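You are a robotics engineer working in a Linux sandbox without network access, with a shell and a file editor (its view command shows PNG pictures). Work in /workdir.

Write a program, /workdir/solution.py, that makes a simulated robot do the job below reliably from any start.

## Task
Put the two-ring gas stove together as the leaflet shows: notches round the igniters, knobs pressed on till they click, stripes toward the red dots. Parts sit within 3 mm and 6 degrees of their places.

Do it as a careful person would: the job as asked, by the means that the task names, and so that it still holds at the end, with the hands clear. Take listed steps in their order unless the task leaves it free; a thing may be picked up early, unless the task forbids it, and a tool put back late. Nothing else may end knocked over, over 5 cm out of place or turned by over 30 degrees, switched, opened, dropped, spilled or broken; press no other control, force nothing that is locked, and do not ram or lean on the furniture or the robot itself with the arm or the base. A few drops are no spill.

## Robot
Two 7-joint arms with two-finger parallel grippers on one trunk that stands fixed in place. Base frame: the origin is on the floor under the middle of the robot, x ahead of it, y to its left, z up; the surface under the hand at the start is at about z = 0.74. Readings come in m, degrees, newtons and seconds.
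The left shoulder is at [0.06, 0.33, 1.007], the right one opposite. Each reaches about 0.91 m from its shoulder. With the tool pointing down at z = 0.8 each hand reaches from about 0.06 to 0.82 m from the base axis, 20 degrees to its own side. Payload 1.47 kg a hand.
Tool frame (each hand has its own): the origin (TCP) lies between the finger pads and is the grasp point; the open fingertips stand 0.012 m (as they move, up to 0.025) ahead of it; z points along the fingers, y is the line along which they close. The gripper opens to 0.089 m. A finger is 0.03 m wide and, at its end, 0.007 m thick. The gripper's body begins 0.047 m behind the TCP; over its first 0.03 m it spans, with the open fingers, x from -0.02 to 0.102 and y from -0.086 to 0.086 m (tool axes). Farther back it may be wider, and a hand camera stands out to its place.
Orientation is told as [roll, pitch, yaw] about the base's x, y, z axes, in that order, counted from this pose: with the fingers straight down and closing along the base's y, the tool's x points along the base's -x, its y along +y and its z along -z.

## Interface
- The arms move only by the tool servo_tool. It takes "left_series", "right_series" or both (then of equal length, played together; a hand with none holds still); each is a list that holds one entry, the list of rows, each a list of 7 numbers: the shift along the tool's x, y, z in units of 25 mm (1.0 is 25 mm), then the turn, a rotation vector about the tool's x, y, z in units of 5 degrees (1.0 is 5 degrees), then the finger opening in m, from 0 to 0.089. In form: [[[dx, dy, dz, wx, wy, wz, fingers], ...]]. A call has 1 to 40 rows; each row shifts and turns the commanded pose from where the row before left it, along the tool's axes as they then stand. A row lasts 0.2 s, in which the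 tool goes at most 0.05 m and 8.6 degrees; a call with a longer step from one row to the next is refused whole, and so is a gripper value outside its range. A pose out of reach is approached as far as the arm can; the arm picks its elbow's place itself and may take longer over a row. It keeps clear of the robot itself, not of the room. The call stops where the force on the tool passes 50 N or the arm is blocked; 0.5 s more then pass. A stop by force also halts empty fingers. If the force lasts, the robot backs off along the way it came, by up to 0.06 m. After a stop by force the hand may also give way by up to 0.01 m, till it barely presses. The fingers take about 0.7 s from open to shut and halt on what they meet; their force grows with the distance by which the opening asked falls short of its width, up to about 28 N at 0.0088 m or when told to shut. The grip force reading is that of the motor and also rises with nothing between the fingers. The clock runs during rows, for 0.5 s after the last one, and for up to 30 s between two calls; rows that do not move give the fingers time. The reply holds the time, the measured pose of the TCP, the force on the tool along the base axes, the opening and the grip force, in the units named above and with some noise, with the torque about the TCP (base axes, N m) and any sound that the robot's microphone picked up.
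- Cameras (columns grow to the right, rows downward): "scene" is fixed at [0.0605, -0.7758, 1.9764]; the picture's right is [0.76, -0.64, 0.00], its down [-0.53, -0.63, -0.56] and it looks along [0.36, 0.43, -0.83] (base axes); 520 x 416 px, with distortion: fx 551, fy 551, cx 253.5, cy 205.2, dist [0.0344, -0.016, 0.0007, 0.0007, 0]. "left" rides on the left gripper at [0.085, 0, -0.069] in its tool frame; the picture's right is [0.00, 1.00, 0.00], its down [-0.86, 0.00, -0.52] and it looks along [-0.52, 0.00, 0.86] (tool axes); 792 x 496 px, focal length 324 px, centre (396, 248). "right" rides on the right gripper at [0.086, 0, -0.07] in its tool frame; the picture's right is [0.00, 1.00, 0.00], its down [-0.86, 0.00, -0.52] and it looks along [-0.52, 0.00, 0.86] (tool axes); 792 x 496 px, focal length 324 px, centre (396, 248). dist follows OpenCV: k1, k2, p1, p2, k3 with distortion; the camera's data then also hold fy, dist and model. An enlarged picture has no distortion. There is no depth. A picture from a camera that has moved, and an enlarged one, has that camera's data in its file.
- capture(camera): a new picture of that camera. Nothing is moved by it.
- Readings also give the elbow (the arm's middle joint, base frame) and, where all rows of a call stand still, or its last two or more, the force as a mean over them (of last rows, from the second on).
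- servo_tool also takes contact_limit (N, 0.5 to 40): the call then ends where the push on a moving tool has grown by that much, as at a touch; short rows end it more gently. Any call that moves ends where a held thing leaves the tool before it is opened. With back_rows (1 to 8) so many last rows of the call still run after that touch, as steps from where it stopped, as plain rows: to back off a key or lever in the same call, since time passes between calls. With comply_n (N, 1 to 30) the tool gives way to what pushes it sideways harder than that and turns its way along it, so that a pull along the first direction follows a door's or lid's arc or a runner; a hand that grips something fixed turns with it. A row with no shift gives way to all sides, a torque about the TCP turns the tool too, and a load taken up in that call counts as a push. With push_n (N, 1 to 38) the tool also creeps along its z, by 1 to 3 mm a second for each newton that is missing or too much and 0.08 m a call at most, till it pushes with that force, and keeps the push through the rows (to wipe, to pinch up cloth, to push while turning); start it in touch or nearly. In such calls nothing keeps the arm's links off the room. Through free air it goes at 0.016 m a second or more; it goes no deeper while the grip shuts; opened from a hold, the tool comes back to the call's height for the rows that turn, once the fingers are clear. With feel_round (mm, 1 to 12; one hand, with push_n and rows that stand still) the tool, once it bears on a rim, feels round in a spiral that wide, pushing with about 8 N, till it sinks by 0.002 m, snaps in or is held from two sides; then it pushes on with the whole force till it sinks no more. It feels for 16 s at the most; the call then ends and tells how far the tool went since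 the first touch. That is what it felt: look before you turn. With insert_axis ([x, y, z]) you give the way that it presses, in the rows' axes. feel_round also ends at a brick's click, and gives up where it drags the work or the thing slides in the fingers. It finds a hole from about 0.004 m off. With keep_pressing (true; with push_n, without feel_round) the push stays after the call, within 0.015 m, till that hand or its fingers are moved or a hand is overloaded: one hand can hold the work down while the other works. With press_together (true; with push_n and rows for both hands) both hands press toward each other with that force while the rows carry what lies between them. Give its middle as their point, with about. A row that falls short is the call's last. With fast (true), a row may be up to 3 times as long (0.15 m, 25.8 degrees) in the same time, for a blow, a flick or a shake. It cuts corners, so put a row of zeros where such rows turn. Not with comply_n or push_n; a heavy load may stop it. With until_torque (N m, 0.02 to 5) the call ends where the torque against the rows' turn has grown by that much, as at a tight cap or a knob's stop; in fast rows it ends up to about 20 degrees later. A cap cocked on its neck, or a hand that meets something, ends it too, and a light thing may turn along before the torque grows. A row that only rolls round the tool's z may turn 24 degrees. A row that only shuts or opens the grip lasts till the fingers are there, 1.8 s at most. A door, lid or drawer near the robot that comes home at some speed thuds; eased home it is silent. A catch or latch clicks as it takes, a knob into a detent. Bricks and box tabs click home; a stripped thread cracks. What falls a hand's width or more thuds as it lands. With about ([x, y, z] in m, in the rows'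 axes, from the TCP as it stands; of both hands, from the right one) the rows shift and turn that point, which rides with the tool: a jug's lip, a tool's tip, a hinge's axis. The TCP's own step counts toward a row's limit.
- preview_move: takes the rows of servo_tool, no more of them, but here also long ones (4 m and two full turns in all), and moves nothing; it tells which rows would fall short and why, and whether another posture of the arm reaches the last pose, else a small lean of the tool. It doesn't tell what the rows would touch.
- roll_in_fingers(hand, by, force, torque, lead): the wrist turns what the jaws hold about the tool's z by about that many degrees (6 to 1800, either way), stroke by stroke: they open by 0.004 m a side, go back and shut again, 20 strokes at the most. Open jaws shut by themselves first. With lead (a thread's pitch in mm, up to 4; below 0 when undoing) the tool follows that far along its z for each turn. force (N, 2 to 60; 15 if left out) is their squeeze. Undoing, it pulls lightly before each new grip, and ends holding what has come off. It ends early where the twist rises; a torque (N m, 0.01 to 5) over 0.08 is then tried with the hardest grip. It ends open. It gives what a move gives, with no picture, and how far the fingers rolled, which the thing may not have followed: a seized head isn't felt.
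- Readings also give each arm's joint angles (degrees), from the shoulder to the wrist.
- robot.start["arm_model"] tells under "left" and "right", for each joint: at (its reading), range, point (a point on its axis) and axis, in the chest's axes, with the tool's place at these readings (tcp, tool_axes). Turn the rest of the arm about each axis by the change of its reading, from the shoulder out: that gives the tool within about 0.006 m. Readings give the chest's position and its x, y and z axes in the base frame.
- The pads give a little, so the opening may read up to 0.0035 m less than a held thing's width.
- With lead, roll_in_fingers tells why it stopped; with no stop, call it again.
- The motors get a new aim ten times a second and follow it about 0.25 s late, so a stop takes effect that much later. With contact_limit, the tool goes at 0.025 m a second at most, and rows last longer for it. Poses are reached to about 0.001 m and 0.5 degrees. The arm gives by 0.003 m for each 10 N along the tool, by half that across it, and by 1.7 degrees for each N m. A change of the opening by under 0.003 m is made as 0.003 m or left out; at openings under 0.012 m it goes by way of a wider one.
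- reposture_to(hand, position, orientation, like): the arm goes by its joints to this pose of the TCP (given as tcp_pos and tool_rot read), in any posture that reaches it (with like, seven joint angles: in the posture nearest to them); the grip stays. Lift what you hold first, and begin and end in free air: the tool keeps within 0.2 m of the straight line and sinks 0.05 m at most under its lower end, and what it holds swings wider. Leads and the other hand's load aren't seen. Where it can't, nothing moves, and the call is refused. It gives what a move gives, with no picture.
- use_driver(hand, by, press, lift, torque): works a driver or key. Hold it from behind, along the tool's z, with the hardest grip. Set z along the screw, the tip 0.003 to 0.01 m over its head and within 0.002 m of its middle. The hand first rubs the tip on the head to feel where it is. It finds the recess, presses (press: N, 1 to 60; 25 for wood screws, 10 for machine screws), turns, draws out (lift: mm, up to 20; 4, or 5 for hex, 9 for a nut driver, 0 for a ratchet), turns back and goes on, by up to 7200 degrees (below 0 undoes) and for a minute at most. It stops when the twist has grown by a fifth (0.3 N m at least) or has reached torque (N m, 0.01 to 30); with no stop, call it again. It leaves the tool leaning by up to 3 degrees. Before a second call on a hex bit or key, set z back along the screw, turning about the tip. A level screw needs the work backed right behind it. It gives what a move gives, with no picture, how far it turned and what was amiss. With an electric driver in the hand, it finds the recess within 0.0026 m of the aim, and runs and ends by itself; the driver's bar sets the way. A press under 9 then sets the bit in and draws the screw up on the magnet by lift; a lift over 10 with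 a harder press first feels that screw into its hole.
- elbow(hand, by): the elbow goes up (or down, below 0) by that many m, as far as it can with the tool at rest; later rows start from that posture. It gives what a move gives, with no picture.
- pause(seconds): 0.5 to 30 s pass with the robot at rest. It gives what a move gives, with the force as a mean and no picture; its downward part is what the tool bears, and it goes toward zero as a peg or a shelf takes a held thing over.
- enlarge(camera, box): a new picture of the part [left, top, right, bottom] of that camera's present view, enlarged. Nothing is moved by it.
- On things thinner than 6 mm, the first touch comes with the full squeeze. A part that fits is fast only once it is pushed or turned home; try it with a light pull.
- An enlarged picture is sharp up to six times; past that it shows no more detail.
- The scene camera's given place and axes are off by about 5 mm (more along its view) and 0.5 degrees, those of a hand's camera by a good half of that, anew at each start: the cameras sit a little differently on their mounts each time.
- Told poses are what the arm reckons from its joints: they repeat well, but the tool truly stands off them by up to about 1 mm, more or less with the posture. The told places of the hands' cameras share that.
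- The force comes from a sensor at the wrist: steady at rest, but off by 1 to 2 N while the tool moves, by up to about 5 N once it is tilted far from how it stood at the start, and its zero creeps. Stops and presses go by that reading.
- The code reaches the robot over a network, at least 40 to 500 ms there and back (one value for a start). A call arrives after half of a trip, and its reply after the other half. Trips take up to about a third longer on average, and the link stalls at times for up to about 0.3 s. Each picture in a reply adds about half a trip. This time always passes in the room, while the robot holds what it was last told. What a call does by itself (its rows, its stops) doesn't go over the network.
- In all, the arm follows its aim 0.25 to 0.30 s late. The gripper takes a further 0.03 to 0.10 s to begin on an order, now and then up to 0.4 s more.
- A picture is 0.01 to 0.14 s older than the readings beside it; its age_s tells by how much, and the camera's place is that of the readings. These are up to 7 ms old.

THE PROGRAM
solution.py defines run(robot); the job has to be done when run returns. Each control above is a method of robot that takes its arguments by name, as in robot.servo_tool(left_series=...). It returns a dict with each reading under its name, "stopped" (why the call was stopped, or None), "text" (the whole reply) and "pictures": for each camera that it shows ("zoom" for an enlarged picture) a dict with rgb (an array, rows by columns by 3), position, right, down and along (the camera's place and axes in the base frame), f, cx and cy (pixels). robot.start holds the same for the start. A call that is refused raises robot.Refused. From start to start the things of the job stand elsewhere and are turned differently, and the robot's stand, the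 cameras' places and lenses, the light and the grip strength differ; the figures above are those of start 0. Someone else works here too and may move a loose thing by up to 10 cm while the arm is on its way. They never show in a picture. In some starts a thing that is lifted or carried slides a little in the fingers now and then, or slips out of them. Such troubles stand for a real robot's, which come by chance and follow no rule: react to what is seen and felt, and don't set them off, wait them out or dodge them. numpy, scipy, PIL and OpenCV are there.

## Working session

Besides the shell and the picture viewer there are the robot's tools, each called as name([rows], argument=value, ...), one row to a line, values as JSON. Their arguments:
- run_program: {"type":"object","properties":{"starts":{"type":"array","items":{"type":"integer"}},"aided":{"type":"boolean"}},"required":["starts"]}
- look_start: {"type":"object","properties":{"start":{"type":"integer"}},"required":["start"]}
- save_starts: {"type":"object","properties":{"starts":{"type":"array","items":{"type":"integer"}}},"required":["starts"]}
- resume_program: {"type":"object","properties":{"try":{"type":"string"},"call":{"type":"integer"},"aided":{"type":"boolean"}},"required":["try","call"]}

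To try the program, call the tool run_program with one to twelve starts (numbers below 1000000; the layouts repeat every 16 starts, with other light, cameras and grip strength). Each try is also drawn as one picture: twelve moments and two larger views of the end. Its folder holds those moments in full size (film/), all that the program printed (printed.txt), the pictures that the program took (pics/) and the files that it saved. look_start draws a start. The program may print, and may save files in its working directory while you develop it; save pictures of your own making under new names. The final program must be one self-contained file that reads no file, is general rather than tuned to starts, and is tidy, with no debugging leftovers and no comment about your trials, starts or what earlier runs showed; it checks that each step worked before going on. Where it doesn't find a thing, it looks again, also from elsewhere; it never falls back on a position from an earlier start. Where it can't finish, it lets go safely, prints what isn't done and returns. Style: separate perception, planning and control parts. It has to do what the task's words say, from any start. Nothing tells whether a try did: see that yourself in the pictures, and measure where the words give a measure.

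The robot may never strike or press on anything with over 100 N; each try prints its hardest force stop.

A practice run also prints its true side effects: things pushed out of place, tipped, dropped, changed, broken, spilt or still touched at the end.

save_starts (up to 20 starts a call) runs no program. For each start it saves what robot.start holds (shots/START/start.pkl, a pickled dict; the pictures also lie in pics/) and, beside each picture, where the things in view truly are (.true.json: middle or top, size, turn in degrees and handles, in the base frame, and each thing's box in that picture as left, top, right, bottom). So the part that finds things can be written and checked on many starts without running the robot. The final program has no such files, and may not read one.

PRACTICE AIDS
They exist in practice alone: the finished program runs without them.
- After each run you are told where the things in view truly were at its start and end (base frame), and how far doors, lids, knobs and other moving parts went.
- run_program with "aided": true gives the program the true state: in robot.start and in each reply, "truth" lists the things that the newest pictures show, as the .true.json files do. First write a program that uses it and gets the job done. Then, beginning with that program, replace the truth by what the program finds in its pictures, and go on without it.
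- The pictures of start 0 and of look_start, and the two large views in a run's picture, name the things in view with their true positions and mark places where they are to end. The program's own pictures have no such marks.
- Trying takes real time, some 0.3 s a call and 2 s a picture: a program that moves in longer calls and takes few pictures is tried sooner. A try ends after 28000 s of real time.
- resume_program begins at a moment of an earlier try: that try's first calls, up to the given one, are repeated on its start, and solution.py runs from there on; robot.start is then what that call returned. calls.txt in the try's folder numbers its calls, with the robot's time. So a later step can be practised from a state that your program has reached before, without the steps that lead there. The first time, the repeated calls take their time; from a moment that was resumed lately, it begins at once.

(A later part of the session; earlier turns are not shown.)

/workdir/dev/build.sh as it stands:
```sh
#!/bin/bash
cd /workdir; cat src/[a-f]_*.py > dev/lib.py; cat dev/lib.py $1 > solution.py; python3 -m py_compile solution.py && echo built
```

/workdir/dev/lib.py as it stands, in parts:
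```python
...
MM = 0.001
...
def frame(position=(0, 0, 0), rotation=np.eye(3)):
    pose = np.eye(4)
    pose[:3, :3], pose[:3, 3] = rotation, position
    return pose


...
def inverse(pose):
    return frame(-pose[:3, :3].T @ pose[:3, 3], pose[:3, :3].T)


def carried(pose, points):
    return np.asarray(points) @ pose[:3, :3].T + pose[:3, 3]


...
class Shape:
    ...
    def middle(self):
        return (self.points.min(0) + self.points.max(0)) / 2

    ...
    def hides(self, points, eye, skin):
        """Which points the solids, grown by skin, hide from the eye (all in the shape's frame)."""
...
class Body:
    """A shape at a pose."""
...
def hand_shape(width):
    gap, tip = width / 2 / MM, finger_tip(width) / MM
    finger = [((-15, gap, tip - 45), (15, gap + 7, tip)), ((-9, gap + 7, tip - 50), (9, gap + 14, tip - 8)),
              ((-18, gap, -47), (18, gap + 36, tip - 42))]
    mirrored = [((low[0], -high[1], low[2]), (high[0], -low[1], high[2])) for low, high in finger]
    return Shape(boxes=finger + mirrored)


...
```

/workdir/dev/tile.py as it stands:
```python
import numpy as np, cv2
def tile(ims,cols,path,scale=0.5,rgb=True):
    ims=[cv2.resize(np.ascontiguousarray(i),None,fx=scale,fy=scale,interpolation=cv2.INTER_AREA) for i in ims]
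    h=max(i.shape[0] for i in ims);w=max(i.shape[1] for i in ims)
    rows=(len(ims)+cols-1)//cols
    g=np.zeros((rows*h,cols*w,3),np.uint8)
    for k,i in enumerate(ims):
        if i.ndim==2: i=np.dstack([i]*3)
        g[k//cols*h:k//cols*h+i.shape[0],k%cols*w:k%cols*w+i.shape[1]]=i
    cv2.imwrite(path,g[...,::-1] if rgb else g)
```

run_program(starts=[16,18,19,24,25,26,27,28,29,30,31], aided=true)

```text
start 16: the program ran to its end; ended at 88 s after 71 calls; force stops 0; side effects: none; picture: runs/012_start16/film.png
truly, at the start (base frame, m): two-ring gas stove middle [0.627, -0.05, 0.778], turned -90.0 degrees; drip dish middle [0.503, 0.383, 0.755], turned -101.0 degrees; large burner head middle [0.574, 0.222, 0.757], turned -126.0 degrees; large flame ring middle [0.656, 0.22, 0.754], turned -91.0 degrees; large burner lid middle [0.734, 0.219, 0.753], turned -91.0 degrees; round pan support middle [0.749, 0.355, 0.772], turned -36.0 degrees; drip dish middle [0.511, -0.437, 0.755], turned -90.0 degrees; small burner head middle [0.586, -0.29, 0.757], turned -64.0 degrees; small flame ring middle [0.653, -0.307, 0.754], turned -90.0 degrees; small burner lid middle [0.501, -0.552, 0.744], turned 20.0 degrees; round pan support middle [0.721, -0.435, 0.772], turned 146.0 degrees; stove knob middle [0.446, 0.131, 0.753], turned -57.0 degrees; stove knob middle [0.439, -0.086, 0.753], turned 93.0 degrees; grey drying board middle [0.606, -0.385, 0.744], turned -90.0 degrees
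truly, at the end (base frame, m): two-ring gas stove middle [0.627, -0.05, 0.778], turned -90.0 degrees; drip dish middle [0.503, 0.383, 0.755], turned -101.0 degrees; large burner head middle [0.574, 0.222, 0.757], turned -126.0 degrees; large flame ring middle [0.656, 0.22, 0.754], turned -91.0 degrees; large burner lid middle [0.734, 0.219, 0.753], turned -91.0 degrees; round pan support middle [0.749, 0.355, 0.772], turned -36.0 degrees; drip dish middle [0.511, -0.437, 0.755], turned -90.0 degrees; small burner head middle [0.586, -0.29, 0.757], turned -64.0 degrees; small flame ring middle [0.653, -0.307, 0.754], turned -90.0 degrees; small burner lid middle [0.501, -0.552, 0.744], turned 20.0 degrees; round pan support middle [0.721, -0.435, 0.772], turned 146.0 degrees; stove knob middle [0.439, -0.086, 0.753], turned 93.0 degrees; grey drying board middle [0.611, 0.299, 0.744], turned -91.0 degrees; grey drying board middle [0.606, -0.385, 0.744], turned -90.0 degrees; stove leaflet middle [0.915, -0.022, 0.873], turned -95.0 degrees

start 18: the program ran to its end; ended at 108 s after 71 calls; force stops 0; side effects: none; picture: runs/012_start18/film.png
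truly, at the start (base frame, m): two-ring gas stove middle [0.676, 0.0, 0.778], turned -90.0 degrees; drip dish middle [0.512, 0.412, 0.755], turned -33.0 degrees; large burner head middle [0.63, 0.268, 0.757], turned -124.0 degrees; large flame ring middle [0.712, 0.269, 0.754], turned -89.0 degrees; large burner lid middle [0.79, 0.27, 0.753], turned -89.0 degrees; round pan support middle [0.802, 0.449, 0.77], turned -127.0 degrees; drip dish middle [0.565, -0.459, 0.755], turned 66.0 degrees; small burner head middle [0.612, -0.272, 0.757], turned -52.0 degrees; small flame ring middle [0.694, -0.268, 0.754], turned -87.0 degrees; small burner lid middle [0.772, -0.264, 0.753], turned -87.0 degrees; round pan support middle [0.768, -0.37, 0.772], turned -2.0 degrees; stove knob middle [0.493, 0.077, 0.753], turned 4.0 degrees; stove knob middle [0.501, -0.116, 0.753], turned 11.0 degrees; grey drying board middle [0.651, -0.348, 0.744], turned -87.0 degrees
truly, at the end (base frame, m): two-ring gas stove middle [0.676, 0.0, 0.778], turned -90.0 degrees; drip dish middle [0.512, 0.412, 0.755], turned -33.0 degrees; large burner head middle [0.63, 0.268, 0.757], turned -124.0 degrees; large flame ring middle [0.712, 0.269, 0.754], turned -89.0 degrees; large burner lid middle [0.79, 0.27, 0.753], turned -89.0 degrees; round pan support middle [0.802, 0.449, 0.77], turned -127.0 degrees; drip dish middle [0.565, -0.459, 0.755], turned 66.0 degrees; small burner head middle [0.612, -0.272, 0.757], turned -52.0 degrees; small flame ring middle [0.694, -0.268, 0.754], turned -87.0 degrees; small burner lid middle [0.772, -0.264, 0.753], turned -87.0 degrees; round pan support middle [0.768, -0.37, 0.772], turned -2.0 degrees; stove knob middle [0.493, 0.077, 0.753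], turned 4.0 degrees; stove knob middle [0.501, -0.116, 0.753], turned 11.0 degrees; grey drying board middle [0.665, 0.347, 0.744], turned -89.0 degrees

start 19: the program ran to its end; ended at 94 s after 71 calls; force stops 0; side effects: none; picture: runs/012_start19/film.png
truly, at the start (base frame, m): two-ring gas stove middle [0.627, -0.05, 0.778], turned -90.0 degrees; drip dish middle [0.519, 0.37, 0.755], turned -175.0 degrees; large burner head middle [0.58, 0.22, 0.757], turned 63.0 degrees; large flame ring middle [0.663, 0.211, 0.754], turned -87.0 degrees; large burner lid middle [0.741, 0.215, 0.753], turned -87.0 degrees; round pan support middle [0.664, 0.361, 0.772], turned 176.0 degrees; drip dish middle [0.535, -0.525, 0.755], turned -97.0 degrees; small burner head middle [0.55, -0.325, 0.757], turned -115.0 degrees; small flame ring middle [0.655, -0.395, 0.754], turned 25.0 degrees; small burner lid middle [0.671, -0.32, 0.753], turned -165.0 degrees; round pan support middle [0.735, -0.512, 0.769], turned -104.0 degrees; stove knob middle [0.443, 0.113, 0.753], turned -33.0 degrees; stove knob middle [0.441, -0.21, 0.753], turned 115.0 degrees; grey drying board middle [0.613, 0.286, 0.744], turned -87.0 degrees; grey drying board middle [0.597, -0.399, 0.744], turned -91.0 degrees
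truly, at the end (base frame, m): two-ring gas stove middle [0.627, -0.05, 0.778], turned -90.0 degrees; drip dish middle [0.519, 0.37, 0.755], turned -175.0 degrees; large burner head middle [0.58, 0.22, 0.757], turned 63.0 degrees; large flame ring middle [0.663, 0.211, 0.754], turned -87.0 degrees; large burner lid middle [0.741, 0.215, 0.753], turned -87.0 degrees; round pan support middle [0.664, 0.361, 0.772], turned 176.0 degrees; drip dish middle [0.535, -0.525, 0.755], turned -97.0 degrees; small burner head middle [0.55, -0.325, 0.757], turned -115.0 degrees; small flame ring middle [0.655, -0.395, 0.754], turned 25.0 degrees; small burner lid middle [0.671, -0.32, 0.753], turned -165.0 degrees; round pan support middle [0.735, -0.512, 0.769], turned -104.0 degrees; stove knob middle [0.443, 0.113, 0.753], turned -33.0 degrees; stove knob middle [0.441, -0.21, 0.753], turned 115.0 degrees; grey drying board middle [0.613, 0.286, 0.744], turned -87.0 degrees; grey drying board middle [0.597, -0.399, 0.744], turned -91.0 degrees

start 24: the program ran to its end; ended at 81 s after 71 calls; force stops 0; side effects: none; picture: runs/012_start24/film.png
truly, at the start (base frame, m): two-ring gas stove middle [0.668, 0.1, 0.778], turned -91.0 degrees; drip dish middle [0.557, 0.58, 0.753], turned -33.0 degrees; large burner head middle [0.606, 0.427, 0.757], turned 120.0 degrees; large flame ring middle [0.708, 0.402, 0.754], turned -76.0 degrees; large burner lid middle [0.781, 0.357, 0.753], turned -90.0 degrees; round pan support middle [0.825, 0.535, 0.769], turned 156.0 degrees; drip dish middle [0.573, -0.345, 0.755], turned -144.0 degrees; small burner head middle [0.631, -0.158, 0.757], turned -56.0 degrees; small flame ring middle [0.707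, -0.212, 0.754], turned 82.0 degrees; small burner lid middle [0.555, -0.173, 0.753], turned 135.0 degrees; round pan support middle [0.823, -0.218, 0.772], turned 16.0 degrees; stove knob middle [0.512, 0.39, 0.762], turned -88.0 degrees; stove knob middle [0.487, -0.188, 0.758], turned -98.0 degrees
truly, at the end (base frame, m): two-ring gas stove middle [0.668, 0.1, 0.778], turned -91.0 degrees; drip dish middle [0.557, 0.58, 0.753], turned -33.0 degrees; large burner head middle [0.606, 0.427, 0.757], turned 120.0 degrees; large flame ring middle [0.708, 0.402, 0.754], turned -76.0 degrees; large burner lid middle [0.781, 0.357, 0.753], turned -90.0 degrees; round pan support middle [0.825, 0.535, 0.769], turned 156.0 degrees; drip dish middle [0.573, -0.345, 0.755], turned -144.0 degrees; small burner head middle [0.631, -0.158, 0.757], turned -56.0 degrees; small flame ring middle [0.707, -0.212, 0.754], turned 82.0 degrees; small burner lid middle [0.555, -0.173, 0.753], turned 135.0 degrees; round pan support middle [0.823, -0.218, 0.772], turned 16.0 degrees; stove knob middle [0.512, 0.39, 0.762], turned -88.0 degrees; stove knob middle [0.487, -0.188, 0.758], turned -98.0 degrees; grey drying board middle [0.657, 0.435, 0.744], turned -90.0 degrees

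start 25: the program ran to its end; ended at 99 s after 71 calls; force stops 0; side effects: none; picture: runs/012_start25/film.png
truly, at the start (base frame, m): two-ring gas stove middle [0.526, 0.0, 0.778], turned -90.0 degrees; drip dish middle [0.394, 0.487, 0.754], turned 165.0 degrees; large burner head middle [0.476, 0.271, 0.757], turned -126.0 degrees; large flame ring middle [0.558, 0.27, 0.754], turned -91.0 degrees; large burner lid middle [0.339, 0.165, 0.744], turned -15.0 degrees; round pan support middle [0.625, 0.452, 0.771], turned 93.0 degrees; drip dish middle [0.407, -0.428, 0.755], turned 140.0 degrees; small burner head middle [0.46, -0.263, 0.757], turned -59.0 degrees; small flame ring middle [0.548, -0.245, 0.754], turned 102.0 degrees; small burner lid middle [0.315, -0.174, 0.744], turned 157.0 degrees; round pan support middle [0.664, -0.406, 0.771], turned 177.0 degrees; stove knob middle [0.346, 0.008, 0.753], turned 90.0 degrees; stove knob middle [0.339, -0.284, 0.762], turned 85.0 degrees; grey drying board middle [0.49, -0.343, 0.744], turned -94.0 degrees
truly, at the end (base frame, m): two-ring gas stove middle [0.526, 0.0, 0.778], turned -90.0 degrees; drip dish middle [0.394, 0.487, 0.754], turned 165.0 degrees; large burner head middle [0.476, 0.271, 0.757], turned -126.0 degrees; large flame ring middle [0.558, 0.27, 0.754], turned -91.0 degrees; large burner lid middle [0.339, 0.165, 0.744], turned -15.0 degrees; round pan support middle [0.625, 0.452, 0.771], turned 93.0 degrees; drip dish middle [0.407, -0.428, 0.755], turned 140.0 degrees; small burner head middle [0.46, -0.263, 0.757], turned -59.0 degrees; small flame ring middle [0.548, -0.245, 0.754], turned 102.0 degrees; small burner lid middle [0.315, -0.174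, 0.744], turned 157.0 degrees; round pan support middle [0.664, -0.406, 0.771], turned 177.0 degrees; stove knob middle [0.346, 0.008, 0.753], turned 90.0 degrees; stove knob middle [0.339, -0.284, 0.762], turned 85.0 degrees; grey drying board middle [0.512, 0.349, 0.744], turned -91.0 degrees; grey drying board middle [0.49, -0.343, 0.744], turned -94.0 degrees

start 26: the program ran to its end; ended at 100 s after 65 calls; force stops 0; side effects: none; picture: runs/012_start26/film.png
truly, at the start (base frame, m): two-ring gas stove middle [0.526, 0.05, 0.778], turned -90.0 degrees; drip dish middle [0.372, 0.474, 0.755], turned -178.0 degrees; large burner head middle [0.471, 0.307, 0.757], turned -125.0 degrees; large flame ring middle [0.557, 0.32, 0.754], turned 13.0 degrees; large burner lid middle [0.707, 0.434, 0.744], turned 74.0 degrees; round pan support middle [0.568, 0.526, 0.77], turned -29.0 degrees; drip dish middle [0.443, -0.386, 0.755], turned -80.0 degrees; small burner head middle [0.492, -0.219, 0.757], turned -55.0 degrees; small flame ring middle [0.566, -0.255, 0.754], turned -104.0 degrees; small burner lid middle [0.652, -0.219, 0.753], turned -90.0 degrees; round pan support middle [0.622, -0.386, 0.772], turned 12.0 degrees; stove knob middle [0.337, 0.089, 0.753], turned 138.0 degrees; stove knob middle [0.393, -0.261, 0.762], turned -90.0 degrees; grey drying board middle [0.527, -0.297, 0.744], turned -90.0 degrees; grey drying board middle [0.506, 0.385, 0.744], turned -90.0 degrees; stove leaflet middle [0.842, 0.092, 0.873], turned -81.0 degrees
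truly, at the end (base frame, m): two-ring gas stove middle [0.526, 0.05, 0.778], turned -90.0 degrees; drip dish middle [0.372, 0.474, 0.755], turned -178.0 degrees; large burner head middle [0.471, 0.307, 0.757], turned -125.0 degrees; large flame ring middle [0.557, 0.32, 0.754], turned 13.0 degrees; large burner lid middle [0.707, 0.434, 0.744], turned 74.0 degrees; round pan support middle [0.568, 0.526, 0.77], turned -29.0 degrees; drip dish middle [0.443, -0.386, 0.755], turned -80.0 degrees; small burner head middle [0.492, -0.219, 0.757], turned -55.0 degrees; small flame ring middle [0.566, -0.255, 0.754], turned -104.0 degrees; small burner lid middle [0.652, -0.219, 0.753], turned -90.0 degrees; round pan support middle [0.622, -0.386, 0.772], turned 12.0 degrees; stove knob middle [0.337, 0.089, 0.753], turned 138.0 degrees; stove knob middle [0.393, -0.261, 0.762], turned -90.0 degrees; grey drying board middle [0.506, 0.385, 0.744], turned -90.0 degrees; grey drying board middle [0.527, -0.297, 0.744], turned -90.0 degrees
setback no ik {'name': 'stove knob', 'centre': [0.393, -0.261, 0.762], 'size': [0.034, 0.034, 0.026], 'yaw': -90.0, 'tilt': 0, 'foot_top_z': [0.749, 0.775]}

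start 27: the program ran to its end; ended at 83 s after 71 calls; force stops 0; side effects: none; picture: runs/012_start27/film.png
truly, at the start (base frame, m): two-ring gas stove middle [0.577, -0.05, 0.778], turned -90.0 degrees; drip dish middle [0.439, 0.377, 0.755], turned -1.0 degrees; large burner head middle [0.511, 0.218, 0.757], turned 68.0 degrees; large flame ring middle [0.603, 0.207, 0.754], turned -90.0 degrees; large burner lid middle [0.681, 0.207, 0.753], turned -90.0 degrees; round pan support middle [0.683, 0.351, 0.772], turned -157.0 degrees; drip dish middle [0.472, -0.535, 0.752], turned -174.0 degrees; small burner head middle [0.521, -0.307, 0.757], turned -55.0 degrees; small flame ring middle [0.603, -0.307, 0.754], turned -90.0 degrees; small burner lid middle [0.705, -0.314, 0.753], turned 86.0 degrees; round pan support middle [0.66, -0.484, 0.772], turned -56.0 degrees; stove knob middle [0.392, -0.068, 0.753], turned 145.0 degrees; stove knob middle [0.415, -0.396, 0.762], turned -113.0 degrees; grey drying board middle [0.556, -0.385, 0.744], turned -90.0 degrees; grey drying board middle [0.556, 0.285, 0.744], turned -90.0 degrees
truly, at the end (base frame, m): two-ring gas stove middle [0.577, -0.05, 0.778], turned -90.0 degrees; drip dish middle [0.439, 0.377, 0.755], turned -1.0 degrees; large burner head middle [0.511, 0.218, 0.757], turned 68.0 degrees; large flame ring middle [0.603, 0.207, 0.754], turned -90.0 degrees; large burner lid middle [0.681, 0.207, 0.753], turned -90.0 degrees; round pan support middle [0.683, 0.351, 0.772], turned -157.0 degrees; drip dish middle [0.472, -0.535, 0.752], turned -174.0 degrees; small burner head middle [0.521, -0.307, 0.757], turned -55.0 degrees; small flame ring middle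 [0.603, -0.307, 0.754], turned -90.0 degrees; small burner lid middle [0.705, -0.314, 0.753], turned 86.0 degrees; round pan support middle [0.66, -0.484, 0.772], turned -56.0 degrees; stove knob middle [0.392, -0.068, 0.753], turned 145.0 degrees; stove knob middle [0.415, -0.396, 0.762], turned -113.0 degrees; grey drying board middle [0.556, 0.285, 0.744], turned -90.0 degrees; grey drying board middle [0.556, -0.385, 0.744], turned -90.0 degrees

start 28: the program ran to its end; ended at 77 s after 65 calls; force stops 0; side effects: none; picture: runs/012_start28/film.png
truly, at the start (base frame, m): two-ring gas stove middle [0.626, 0.05, 0.778], turned -90.0 degrees; drip dish middle [0.481, 0.49, 0.755], turned 11.0 degrees; large burner head middle [0.555, 0.316, 0.757], turned -125.0 degrees; large flame ring middle [0.637, 0.316, 0.754], turned -90.0 degrees; large burner lid middle [0.725, 0.317, 0.753], turned -156.0 degrees; round pan support middle [0.672, 0.517, 0.772], turned 64.0 degrees; drip dish middle [0.484, -0.397, 0.755], turned 76.0 degrees; small burner head middle [0.559, -0.225, 0.757], turned -18.0 degrees; small flame ring middle [0.648, -0.189, 0.754], turned -34.0 degrees; small burner lid middle [0.836, -0.301, 0.744], turned -50.0 degrees; round pan support middle [0.664, -0.368, 0.772], turned -77.0 degrees; stove knob middle [0.416, 0.309, 0.759], turned 126.0 degrees; stove knob middle [0.449, -0.219, 0.762], turned -24.0 degrees; grey drying board middle [0.614, -0.286, 0.744], turned -89.0 degrees; grey drying board middle [0.59, 0.394, 0.744], turned -90.0 degrees
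truly, at the end (base frame, m): two-ring gas stove middle [0.626, 0.05, 0.778], turned -90.0 degrees; drip dish middle [0.481, 0.49, 0.755], turned 11.0 degrees; large burner head middle [0.555, 0.316, 0.757], turned -125.0 degrees; large flame ring middle [0.637, 0.316, 0.754], turned -90.0 degrees; large burner lid middle [0.725, 0.317, 0.753], turned -156.0 degrees; round pan support middle [0.672, 0.517, 0.772], turned 64.0 degrees; drip dish middle [0.484, -0.397, 0.755], turned 76.0 degrees; small burner head middle [0.559, -0.225, 0.757], turned -18.0 degrees; small flame ring middle [0.648, -0.189, 0.754], turned -34.0 degrees; small burner lid middle [0.836, -0.301, 0.744], turned -50.0 degrees; round pan support middle [0.664, -0.368, 0.772], turned -77.0 degrees; stove knob middle [0.416, 0.309, 0.759], turned 126.0 degrees; stove knob middle [0.449, -0.219, 0.762], turned -24.0 degrees; grey drying board middle [0.59, 0.394, 0.744], turned -90.0 degrees; grey drying board middle [0.614, -0.286, 0.744], turned -89.0 degrees
setback no ik {'name': 'stove knob', 'centre': [0.416, 0.309, 0.759], 'size': [0.034, 0.034, 0.026], 'yaw': 126.0, 'tilt': 25, 'foot_top_z': [0.737, 0.781]}

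start 29: the program ran to its end; ended at 84 s after 71 calls; force stops 0; side effects: none; picture: runs/012_start29/film.png
truly, at the start (base frame, m): two-ring gas stove middle [0.626, 0.0, 0.778], turned -90.0 degrees; drip dish middle [0.513, 0.448, 0.755], turned 20.0 degrees; large burner head middle [0.552, 0.275, 0.757], turned -127.0 degrees; large flame ring middle [0.632, 0.301, 0.754], turned 96.0 degrees; large burner lid middle [0.853, 0.364, 0.744], turned 109.0 degrees; round pan support middle [0.712, 0.485, 0.769], turned 158.0 degrees; drip dish middle [0.517, -0.456, 0.755], turned 32.0 degrees; small burner head middle [0.6, -0.27, 0.757], turned 106.0 degrees; small flame ring middle [0.664, -0.274, 0.754], turned -92.0 degrees; small burner lid middle [0.742, -0.277, 0.753], turned -92.0 degrees; round pan support middle [0.78, -0.445, 0.769], turned -74.0 degrees; stove knob middle [0.444, 0.148, 0.753], turned -159.0 degrees; stove knob middle [0.638, -0.426, 0.762], turned -71.0 degrees; grey drying board middle [0.59, 0.352, 0.744], turned -92.0 degrees; grey drying board middle [0.613, -0.349, 0.744], turned -92.0 degrees
truly, at the end (base frame, m): two-ring gas stove middle [0.626, 0.0, 0.778], turned -90.0 degrees; drip dish middle [0.513, 0.448, 0.755], turned 20.0 degrees; large burner head middle [0.552, 0.275, 0.757], turned -127.0 degrees; large flame ring middle [0.632, 0.301, 0.754], turned 96.0 degrees; large burner lid middle [0.853, 0.364, 0.744], turned 109.0 degrees; round pan support middle [0.712, 0.485, 0.769], turned 158.0 degrees; drip dish middle [0.517, -0.456, 0.755], turned 32.0 degrees; small burner head middle [0.6, -0.27, 0.757], turned 106.0 degrees; small flame ring middle [0.664, -0.274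, 0.754], turned -92.0 degrees; small burner lid middle [0.742, -0.277, 0.753], turned -92.0 degrees; round pan support middle [0.78, -0.445, 0.769], turned -74.0 degrees; stove knob middle [0.444, 0.148, 0.753], turned -159.0 degrees; stove knob middle [0.638, -0.426, 0.762], turned -71.0 degrees; grey drying board middle [0.59, 0.352, 0.744], turned -92.0 degrees; grey drying board middle [0.613, -0.349, 0.744], turned -92.0 degrees

start 30: the program ran to its end; ended at 80 s after 71 calls; force stops 0; side effects: none; picture: runs/012_start30/film.png
truly, at the start (base frame, m): two-ring gas stove middle [0.576, 0.05, 0.778], turned -90.0 degrees; drip dish middle [0.488, 0.481, 0.755], turned 9.0 degrees; large burner head middle [0.529, 0.313, 0.757], turned -124.0 degrees; large flame ring middle [0.611, 0.315, 0.754], turned -89.0 degrees; large burner lid middle [0.689, 0.316, 0.753], turned -89.0 degrees; round pan support middle [0.672, 0.507, 0.771], turned -66.0 degrees; drip dish middle [0.42, -0.413, 0.754], turned -90.0 degrees; small burner head middle [0.521, -0.207, 0.757], turned -55.0 degrees; small flame ring middle [0.6, -0.179, 0.754], turned 66.0 degrees; small burner lid middle [0.681, -0.207, 0.753], turned -90.0 degrees; round pan support middle [0.7, -0.361, 0.771], turned 136.0 degrees; stove knob middle [0.401, 0.365, 0.762], turned 174.0 degrees; stove knob middle [0.55, -0.465, 0.753], turned 48.0 degrees; grey drying board middle [0.556, -0.285, 0.744], turned -90.0 degrees
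truly, at the end (base frame, m): two-ring gas stove middle [0.576, 0.05, 0.778], turned -90.0 degrees; drip dish middle [0.488, 0.481, 0.755], turned 9.0 degrees; large burner head middle [0.529, 0.313, 0.757], turned -124.0 degrees; large flame ring middle [0.611, 0.315, 0.754], turned -89.0 degrees; large burner lid middle [0.689, 0.316, 0.753], turned -89.0 degrees; round pan support middle [0.672, 0.507, 0.771], turned -66.0 degrees; drip dish middle [0.42, -0.413, 0.754], turned -90.0 degrees; small burner head middle [0.521, -0.207, 0.757], turned -55.0 degrees; small flame ring middle [0.6, -0.179, 0.754], turned 66.0 degrees; small burner lid middle [0.681, -0.207, 0.753], turned -90.0 degrees; round pan support middle [0.7, -0.361, 0.771], turned 136.0 degrees; stove knob middle [0.401, 0.365, 0.762], turned 174.0 degrees; stove knob middle [0.55, -0.465, 0.753], turned 48.0 degrees; grey drying board middle [0.563, 0.392, 0.744], turned -89.0 degrees; grey drying board middle [0.556, -0.285, 0.744], turned -90.0 degrees

start 31: the program ran to its end; ended at 85 s after 71 calls; force stops 0; side effects: none; picture: runs/012_start31/film.png
truly, at the start (base frame, m): two-ring gas stove middle [0.676, 0.1, 0.778], turned -90.0 degrees; drip dish middle [0.557, 0.493, 0.755], turned -93.0 degrees; large burner head middle [0.61, 0.36, 0.757], turned -128.0 degrees; large flame ring middle [0.692, 0.356, 0.754], turned -93.0 degrees; large burner lid middle [0.686, 0.575, 0.75], turned 61.0 degrees; round pan support middle [0.821, 0.499, 0.77], turned -161.0 degrees; drip dish middle [0.501, -0.332, 0.755], turned 43.0 degrees; small burner head middle [0.619, -0.169, 0.757], turned -56.0 degrees; small flame ring middle [0.708, -0.194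, 0.754], turned 48.0 degrees; small burner lid middle [0.801, -0.185, 0.753], turned 173.0 degrees; round pan support middle [0.753, -0.386, 0.77], turned 5.0 degrees; stove knob middle [0.468, 0.476, 0.753], turned -66.0 degrees; stove knob middle [0.495, -0.152, 0.762], turned -111.0 degrees
truly, at the end (base frame, m): two-ring gas stove middle [0.676, 0.1, 0.778], turned -90.0 degrees; drip dish middle [0.557, 0.493, 0.755], turned -93.0 degrees; large burner head middle [0.61, 0.36, 0.757], turned -128.0 degrees; large flame ring middle [0.692, 0.356, 0.754], turned -93.0 degrees; large burner lid middle [0.686, 0.575, 0.75], turned 61.0 degrees; round pan support middle [0.821, 0.499, 0.77], turned -161.0 degrees; drip dish middle [0.501, -0.332, 0.755], turned 43.0 degrees; small burner head middle [0.619, -0.169, 0.757], turned -56.0 degrees; small flame ring middle [0.708, -0.194, 0.754], turned 48.0 degrees; small burner lid middle [0.801, -0.185, 0.753], turned 173.0 degrees; round pan support middle [0.753, -0.386, 0.77], turned 5.0 degrees; stove knob middle [0.468, 0.476, 0.753], turned -66.0 degrees; stove knob middle [0.495, -0.152, 0.762], turned -111.0 degrees; grey drying board middle [0.649, 0.436, 0.744], turned -93.0 degrees
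```

```bash
cd /workdir && mkdir -p data && for n in 17 20 21 22 23; do cp runs/010_start$n/collect.pkl data/c$n.pkl; done; for n in 16 18 19 24 25 26 27 28 29 30 31; do cp runs/012_start$n/collect.pkl data/c$n.pkl; done; python3 - <<'E'
import pickle,numpy as np
np.set_printoptions(precision=2,suppress=True,linewidth=200)
L=[]
for n in (16,18,19,24,25,26,27,28,29,30,31): L+=pickle.load(open(f'data/c{n}.pkl','rb'))['log']
d=np.array([l[3]-l[2] for l in L]); print('joint miss max',np.abs(d).max(0))
e=np.array([l[5] for l in L]); r=np.array([l[6] for l in L]); print('pos',e.mean(0),e.std(0),np.abs(e).max(0),'rot',r.std(0),np.abs(r).max(0))
for l in L[:34:2]: print(np.abs(l[2]-l[1]),round(l[4],1))
E
```

```text
joint miss max [12.93  0.44 13.1   0.89  2.11  0.93  1.29]
pos [-0.01  0.03 -0.05] [0.35 0.31 0.33] [1.09 1.1  1.1 ] rot [0.13 0.16 0.14] [0.4  0.5  0.43]
[ 81.53   4.84  38.5   24.29  31.19  25.98 129.81] 3.4
[ 5.01  2.71  0.1   9.8   6.66 22.34  8.25] 1.4
[43.39  5.06  0.1   0.56 55.41 18.83 83.93] 2.8
[29.4  15.68  3.4  35.24 54.66 22.08 34.32] 2.3
[ 3.54 26.39  0.8  44.6   7.5  32.07 35.07] 2.0
[ 0.15 21.81  1.1  40.95 31.05 32.64  6.57] 2.0
[ 5.18  3.05  0.2  10.05  6.67 22.26  8.49] 1.3
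[43.29  5.13  0.    0.46 55.57 18.86 84.26] 2.8
[24.47 11.89  4.9  27.67 58.11 15.42 41.7 ] 2.3
[13.46 24.03  7.7  37.78  9.12 32.95 51.95] 2.2
[11.46 25.19  0.3  33.33  0.11 33.88 40.35] 2.0
[ 1.23 72.25  0.3  36.63  2.03 40.62  8.45] 2.3
[10.62 38.57  1.   72.1   0.54 53.33 50.73] 4.1
[31.08 48.12  0.6  66.38  0.25 38.16 13.11] 3.7
[43.13 55.34  2.2  21.39  2.29 19.32 29.61] 3.7
[ 0.58 30.8   0.5  46.34  0.3  35.33  7.36] 2.4
[ 0.24 31.68  0.4  50.48  0.3  38.7  13.43] 2.4
```

```bash
cd /workdir && cat > src/c_perception.py <<'E'
# ======================================================================================
# Perception
# ======================================================================================

def sampled(image, pixels):
    """The image's values at a 2-D array of pixel positions; zero outside."""
    return cv2.remap(image, pixels.astype(np.float32), None, cv2.INTER_LINEAR)


class View:
    """A picture, the pose of its camera (x right, y down, z along) and the bodies known to be in the way."""

    def __init__(self, picture, pose, blockers=()):
        self.picture, self.pose, self.blockers = picture, pose, list(blockers)
        self.rgb, self.f = picture["rgb"], picture["f"]
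        self.centre = np.array([picture["cx"], picture["cy"]]) - 0.5
        self.size = np.array(self.rgb.shape[1::-1], float)
        self._fields = {}

    def placed(self, pose):
        return View(self.picture, pose, self.blockers)

    def project(self, points):
        local = (points - self.pose[:3, 3]) @ self.pose[:3, :3]
        depth = np.maximum(local[..., 2], 1e-3)
        return self.centre + self.f * local[..., :2] / depth[..., None], depth

    def on_plane(self, pixels, height):
        """Where the pixels' rays meet the level plane at that height."""
        flat = (np.asarray(pixels) - self.centre) / self.f
        rays = flat @ self.pose[:3, :2].T + self.pose[:3, 2]
        return self.pose[:3, 3] + rays * (height - self.pose[2, 3]) / np.minimum(rays[..., 2:], -1e-3)

    def sees(self, points, margin=1.5 * MM, others=()):
        pixels, depth = self.project(points)
        border = (margin * self.f / depth)[:, None]
        seen = ((pixels > border) & (pixels < self.size - 1 - border)).all(1)
        for body in (*self.blockers, *others):
            back = inverse(body.pose)
            skin = margin if body in self.blockers else -0.25 * MM
            seen &= ~body.shape.hides(carried(back, points), carried(back, self.pose[:3, 3]), skin)
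        return seen

    def colours(self, points):
        return sampled(self.rgb, self.project(points)[0][None])[0].astype(float)

    @cached_property
    def edges(self):
        """Thin edges as 2-vectors with twice the gradient's angle; a distinct edge has length 1."""
        image = cv2.GaussianBlur(np.sqrt(self.rgb.astype(np.float32) + 6), (0, 0), 1.0)
        gradient = cv2.Scharr(image, -1, 1, 0) + 1j * cv2.Scharr(image, -1, 0, 1)
        doubled = (gradient ** 2).sum(2)
        strength, angle = np.abs(doubled), np.angle(doubled) / 2
        across = np.dstack([np.cos(angle), np.sin(angle)])
        grid = np.dstack(np.meshgrid(*(np.arange(n, dtype=np.float32) for n in self.size)))
        crest = (strength >= sampled(strength, grid + across)) & (strength > sampled(strength, grid - across))
        faint = 12 * np.median(strength[strength > 0]) + 4
        thin = doubled * crest / (strength + faint) * np.abs(across).max(2) ** 0
        return np.dstack([thin.real, thin.imag]).astype(np.float32)

    def field(self, blur):
        """The edges, spread by about that many pixels."""
        level = max(0, round(2 * math.log2(blur)))
        if level not in self._fields:
            sigma = 2 ** (level / 2)
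            shrink = max(1, int(sigma / 2))
            small = cv2.resize(self.edges, None, fx=1 / shrink, fy=1 / shrink, interpolation=cv2.INTER_AREA)
            small = cv2.GaussianBlur(small, (0, 0), sigma / shrink) * (sigma * math.sqrt(2 * math.pi))
            small /= (1 + np.linalg.norm(small, axis=2, keepdims=True) ** 4) ** 0.25
            self._fields[level] = cv2.resize(small, None, fx=shrink, fy=shrink, interpolation=cv2.INTER_LINEAR)
        return self._fields[level]

    def agreement(self, poses, points, tangents, blur):
        """For each pose, how well the edge points lie on edges of the picture: from about 0 to 1."""
        local = (inverse(self.pose) @ poses).astype(np.float32)
        rotation = local[:, :3, :3].transpose(0, 2, 1)
        places, ways = points.astype(np.float32) @ rotation + local[:, None, :3, 3], tangents.astype(np.float32) @ rotation
        depth = np.maximum(places[..., 2:], 1e-3)
        flat = places[..., :2] / depth
        u, v = np.moveaxis(ways[..., :2] - flat * ways[..., 2:], -1, 0)
        found = sampled(self.field(blur * self.f / float(depth.mean())), flat * self.f + self.centre)
        length = np.hypot(u, v) + 1e-6
        return -((found[..., 0] * (u * u - v * v) + found[..., 1] * 2 * u * v) / length).sum(1) / length.sum(1)


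@dataclass(frozen=True)
class Doubt:
    """How far off a pose may be, in the body's own axes: sideways, up, in tilt and in yaw."""
    side: float
    up: float
    tilt: float
    yaw: float

    def sigmas(self):
        return np.array([self.side, self.side, self.up, self.tilt, self.tilt, self.yaw]) + 1e-7


def varied(body, changes):
    """The body's pose with each change (shift, then rotation vector) made about its middle."""
    steps = np.tile(np.eye(4), (len(changes), 1, 1))
    steps[:, :3, :3] = Rotation.from_rotvec(changes[:, 3:], degrees=True).as_matrix()
    steps[:, :3, 3] = changes[:, :3] + body.shape.middle - steps[:, :3, :3] @ body.shape.middle
    return body.pose @ steps


class Matcher:
    """Scores poses near a body's by the edges that the views can see of it there."""

    def __init__(self, body, views, others=(), which=None):
        shape, self.sights = body.shape, []
        wanted = np.ones(len(shape.points), bool) if which is None else which
        for view in views:
            seen = wanted & view.sees(carried(body.pose, shape.points), others=(body, *others))
            if seen.sum() > max(7, 0.12 * wanted.sum()):
                self.sights.append((view, shape.points[seen], shape.tangents[seen]))

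    def __call__(self, poses, blur):
        total = sum(len(points) for _, points, _ in self.sights)
        return sum((view.agreement(poses, points, tangents, blur) * len(points) / total
                    for view, points, tangents in self.sights), np.zeros(len(poses)))


FINE = 0.35 * MM


def fitted(body, views, doubt, others=(), which=None, samples=120):
    """The pose near the body's at which its edges match the views best, and that match.
    The search is the cross-entropy method, from coarse to fine."""
    random, sigmas = np.random.default_rng(0), doubt.sigmas()
    mean, scatter = np.zeros(6), np.eye(6)
    reach = sigmas * np.array([1, 1, 1, *[math.radians(body.shape.radius)] * 3])
    coarse = max(0.45 * reach.max(), 2 * FINE)
    for blur in [*np.geomspace(coarse, FINE, 2 + int(math.log2(coarse / FINE))), FINE]:
        matcher = Matcher(Body(body.shape, varied(body, mean[None] * sigmas)[0]), views, others, which)
        scatter += np.diag(np.minimum(0.6 * blur / reach, 0.7) ** 2)
        for _ in range(4):
            tries = np.vstack([mean, random.multivariate_normal(mean, scatter, samples, method="cholesky")])
            scores = matcher(varied(body, tries * sigmas), blur) - 0.004 * (tries ** 2).sum(1)
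            best = tries[np.argsort(-scores)[:samples // 7]]
            scatter = 0.3 * scatter + 0.7 * (best - mean).T @ (best - mean) / len(best)
            mean = best.mean(0)
    pose = varied(body, mean[None] * sigmas)
    return pose[0], float(matcher(pose, FINE)[0])


E
cat > dev/data.py <<'E'
import sys,pickle,time; sys.path.insert(0,'/workdir/dev')
from lib import *
from tile import tile
np.set_printoptions(precision=2,suppress=True,linewidth=200)
def load(n): return pickle.load(open(f'/workdir/data/c{n}.pkl','rb'))
def view(e,mount): return View(e['picture'],e['tool']@mount[e['side']],[Body(hand_shape(e['width']),e['tool'])])
def stove_truth(d):
    st=[t for t in d['truth'] if t['name'].startswith('two')][0]
    return level([*st['centre'][:2],0.7965],st['yaw']+90)@frame((-0.0795,0,0))
def draw(v,bodies,others=(),crop=None,size=300):
    im=np.ascontiguousarray(v.rgb.copy())
    s=1;o=np.zeros(2)
    if crop is not None:
        px=v.project(carried(crop.pose,crop.shape.points))[0]; c=(px.min(0)+px.max(0))/2; h=np.ptp(px,axis=0).max()*0.62
        s=size/(2*h); o=c-h
        im=cv2.warpAffine(im,np.array([[s,0,-o[0]*s],[0,s,-o[1]*s]]),(size,size),flags=cv2.INTER_CUBIC)
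    for b in bodies:
        P=carried(b.pose,b.shape.points); m=v.sees(P,others=(b,*others))
        for p,k in zip((v.project(P[m])[0]-o)*s,b.shape.is_mark[m]):
            cv2.circle(im,tuple((p*16).astype(int).tolist()),12,(255,0,255) if k else (0,255,0),-1,cv2.LINE_AA,4)
    return im
def text(im,s,y=14):
    cv2.putText(im,s,(3,y),cv2.FONT_HERSHEY_SIMPLEX,0.42,(0,0,0),3,cv2.LINE_AA); cv2.putText(im,s,(3,y),cv2.FONT_HERSHEY_SIMPLEX,0.42,(255,255,0),1,cv2.LINE_AA); return im
E
dev/build.sh && python3 - <<'E'
import sys; sys.path.insert(0,'dev')
from data import *
ims=[]
for n in (17,24,29):
    d=load(n)
    for e in (d['survey'][1],d['close'][0]['B'],d['close'][3]['A']):
        v=view(e,d['mount']); t=time.time(); E=v.edges; print(time.time()-t)
        ims+= [v.rgb,(np.linalg.norm(E,axis=2)*255).astype(np.uint8)]
tile(ims[:12],4,'/tmp/t.png',0.55)
E
```

```text
built
0.06597900390625
0.04356837272644043
0.039257049560546875
0.05446124076843262
0.0413663387298584
0.041242122650146484
0.04742574691772461
0.03929424285888672
0.04073834419250488
```

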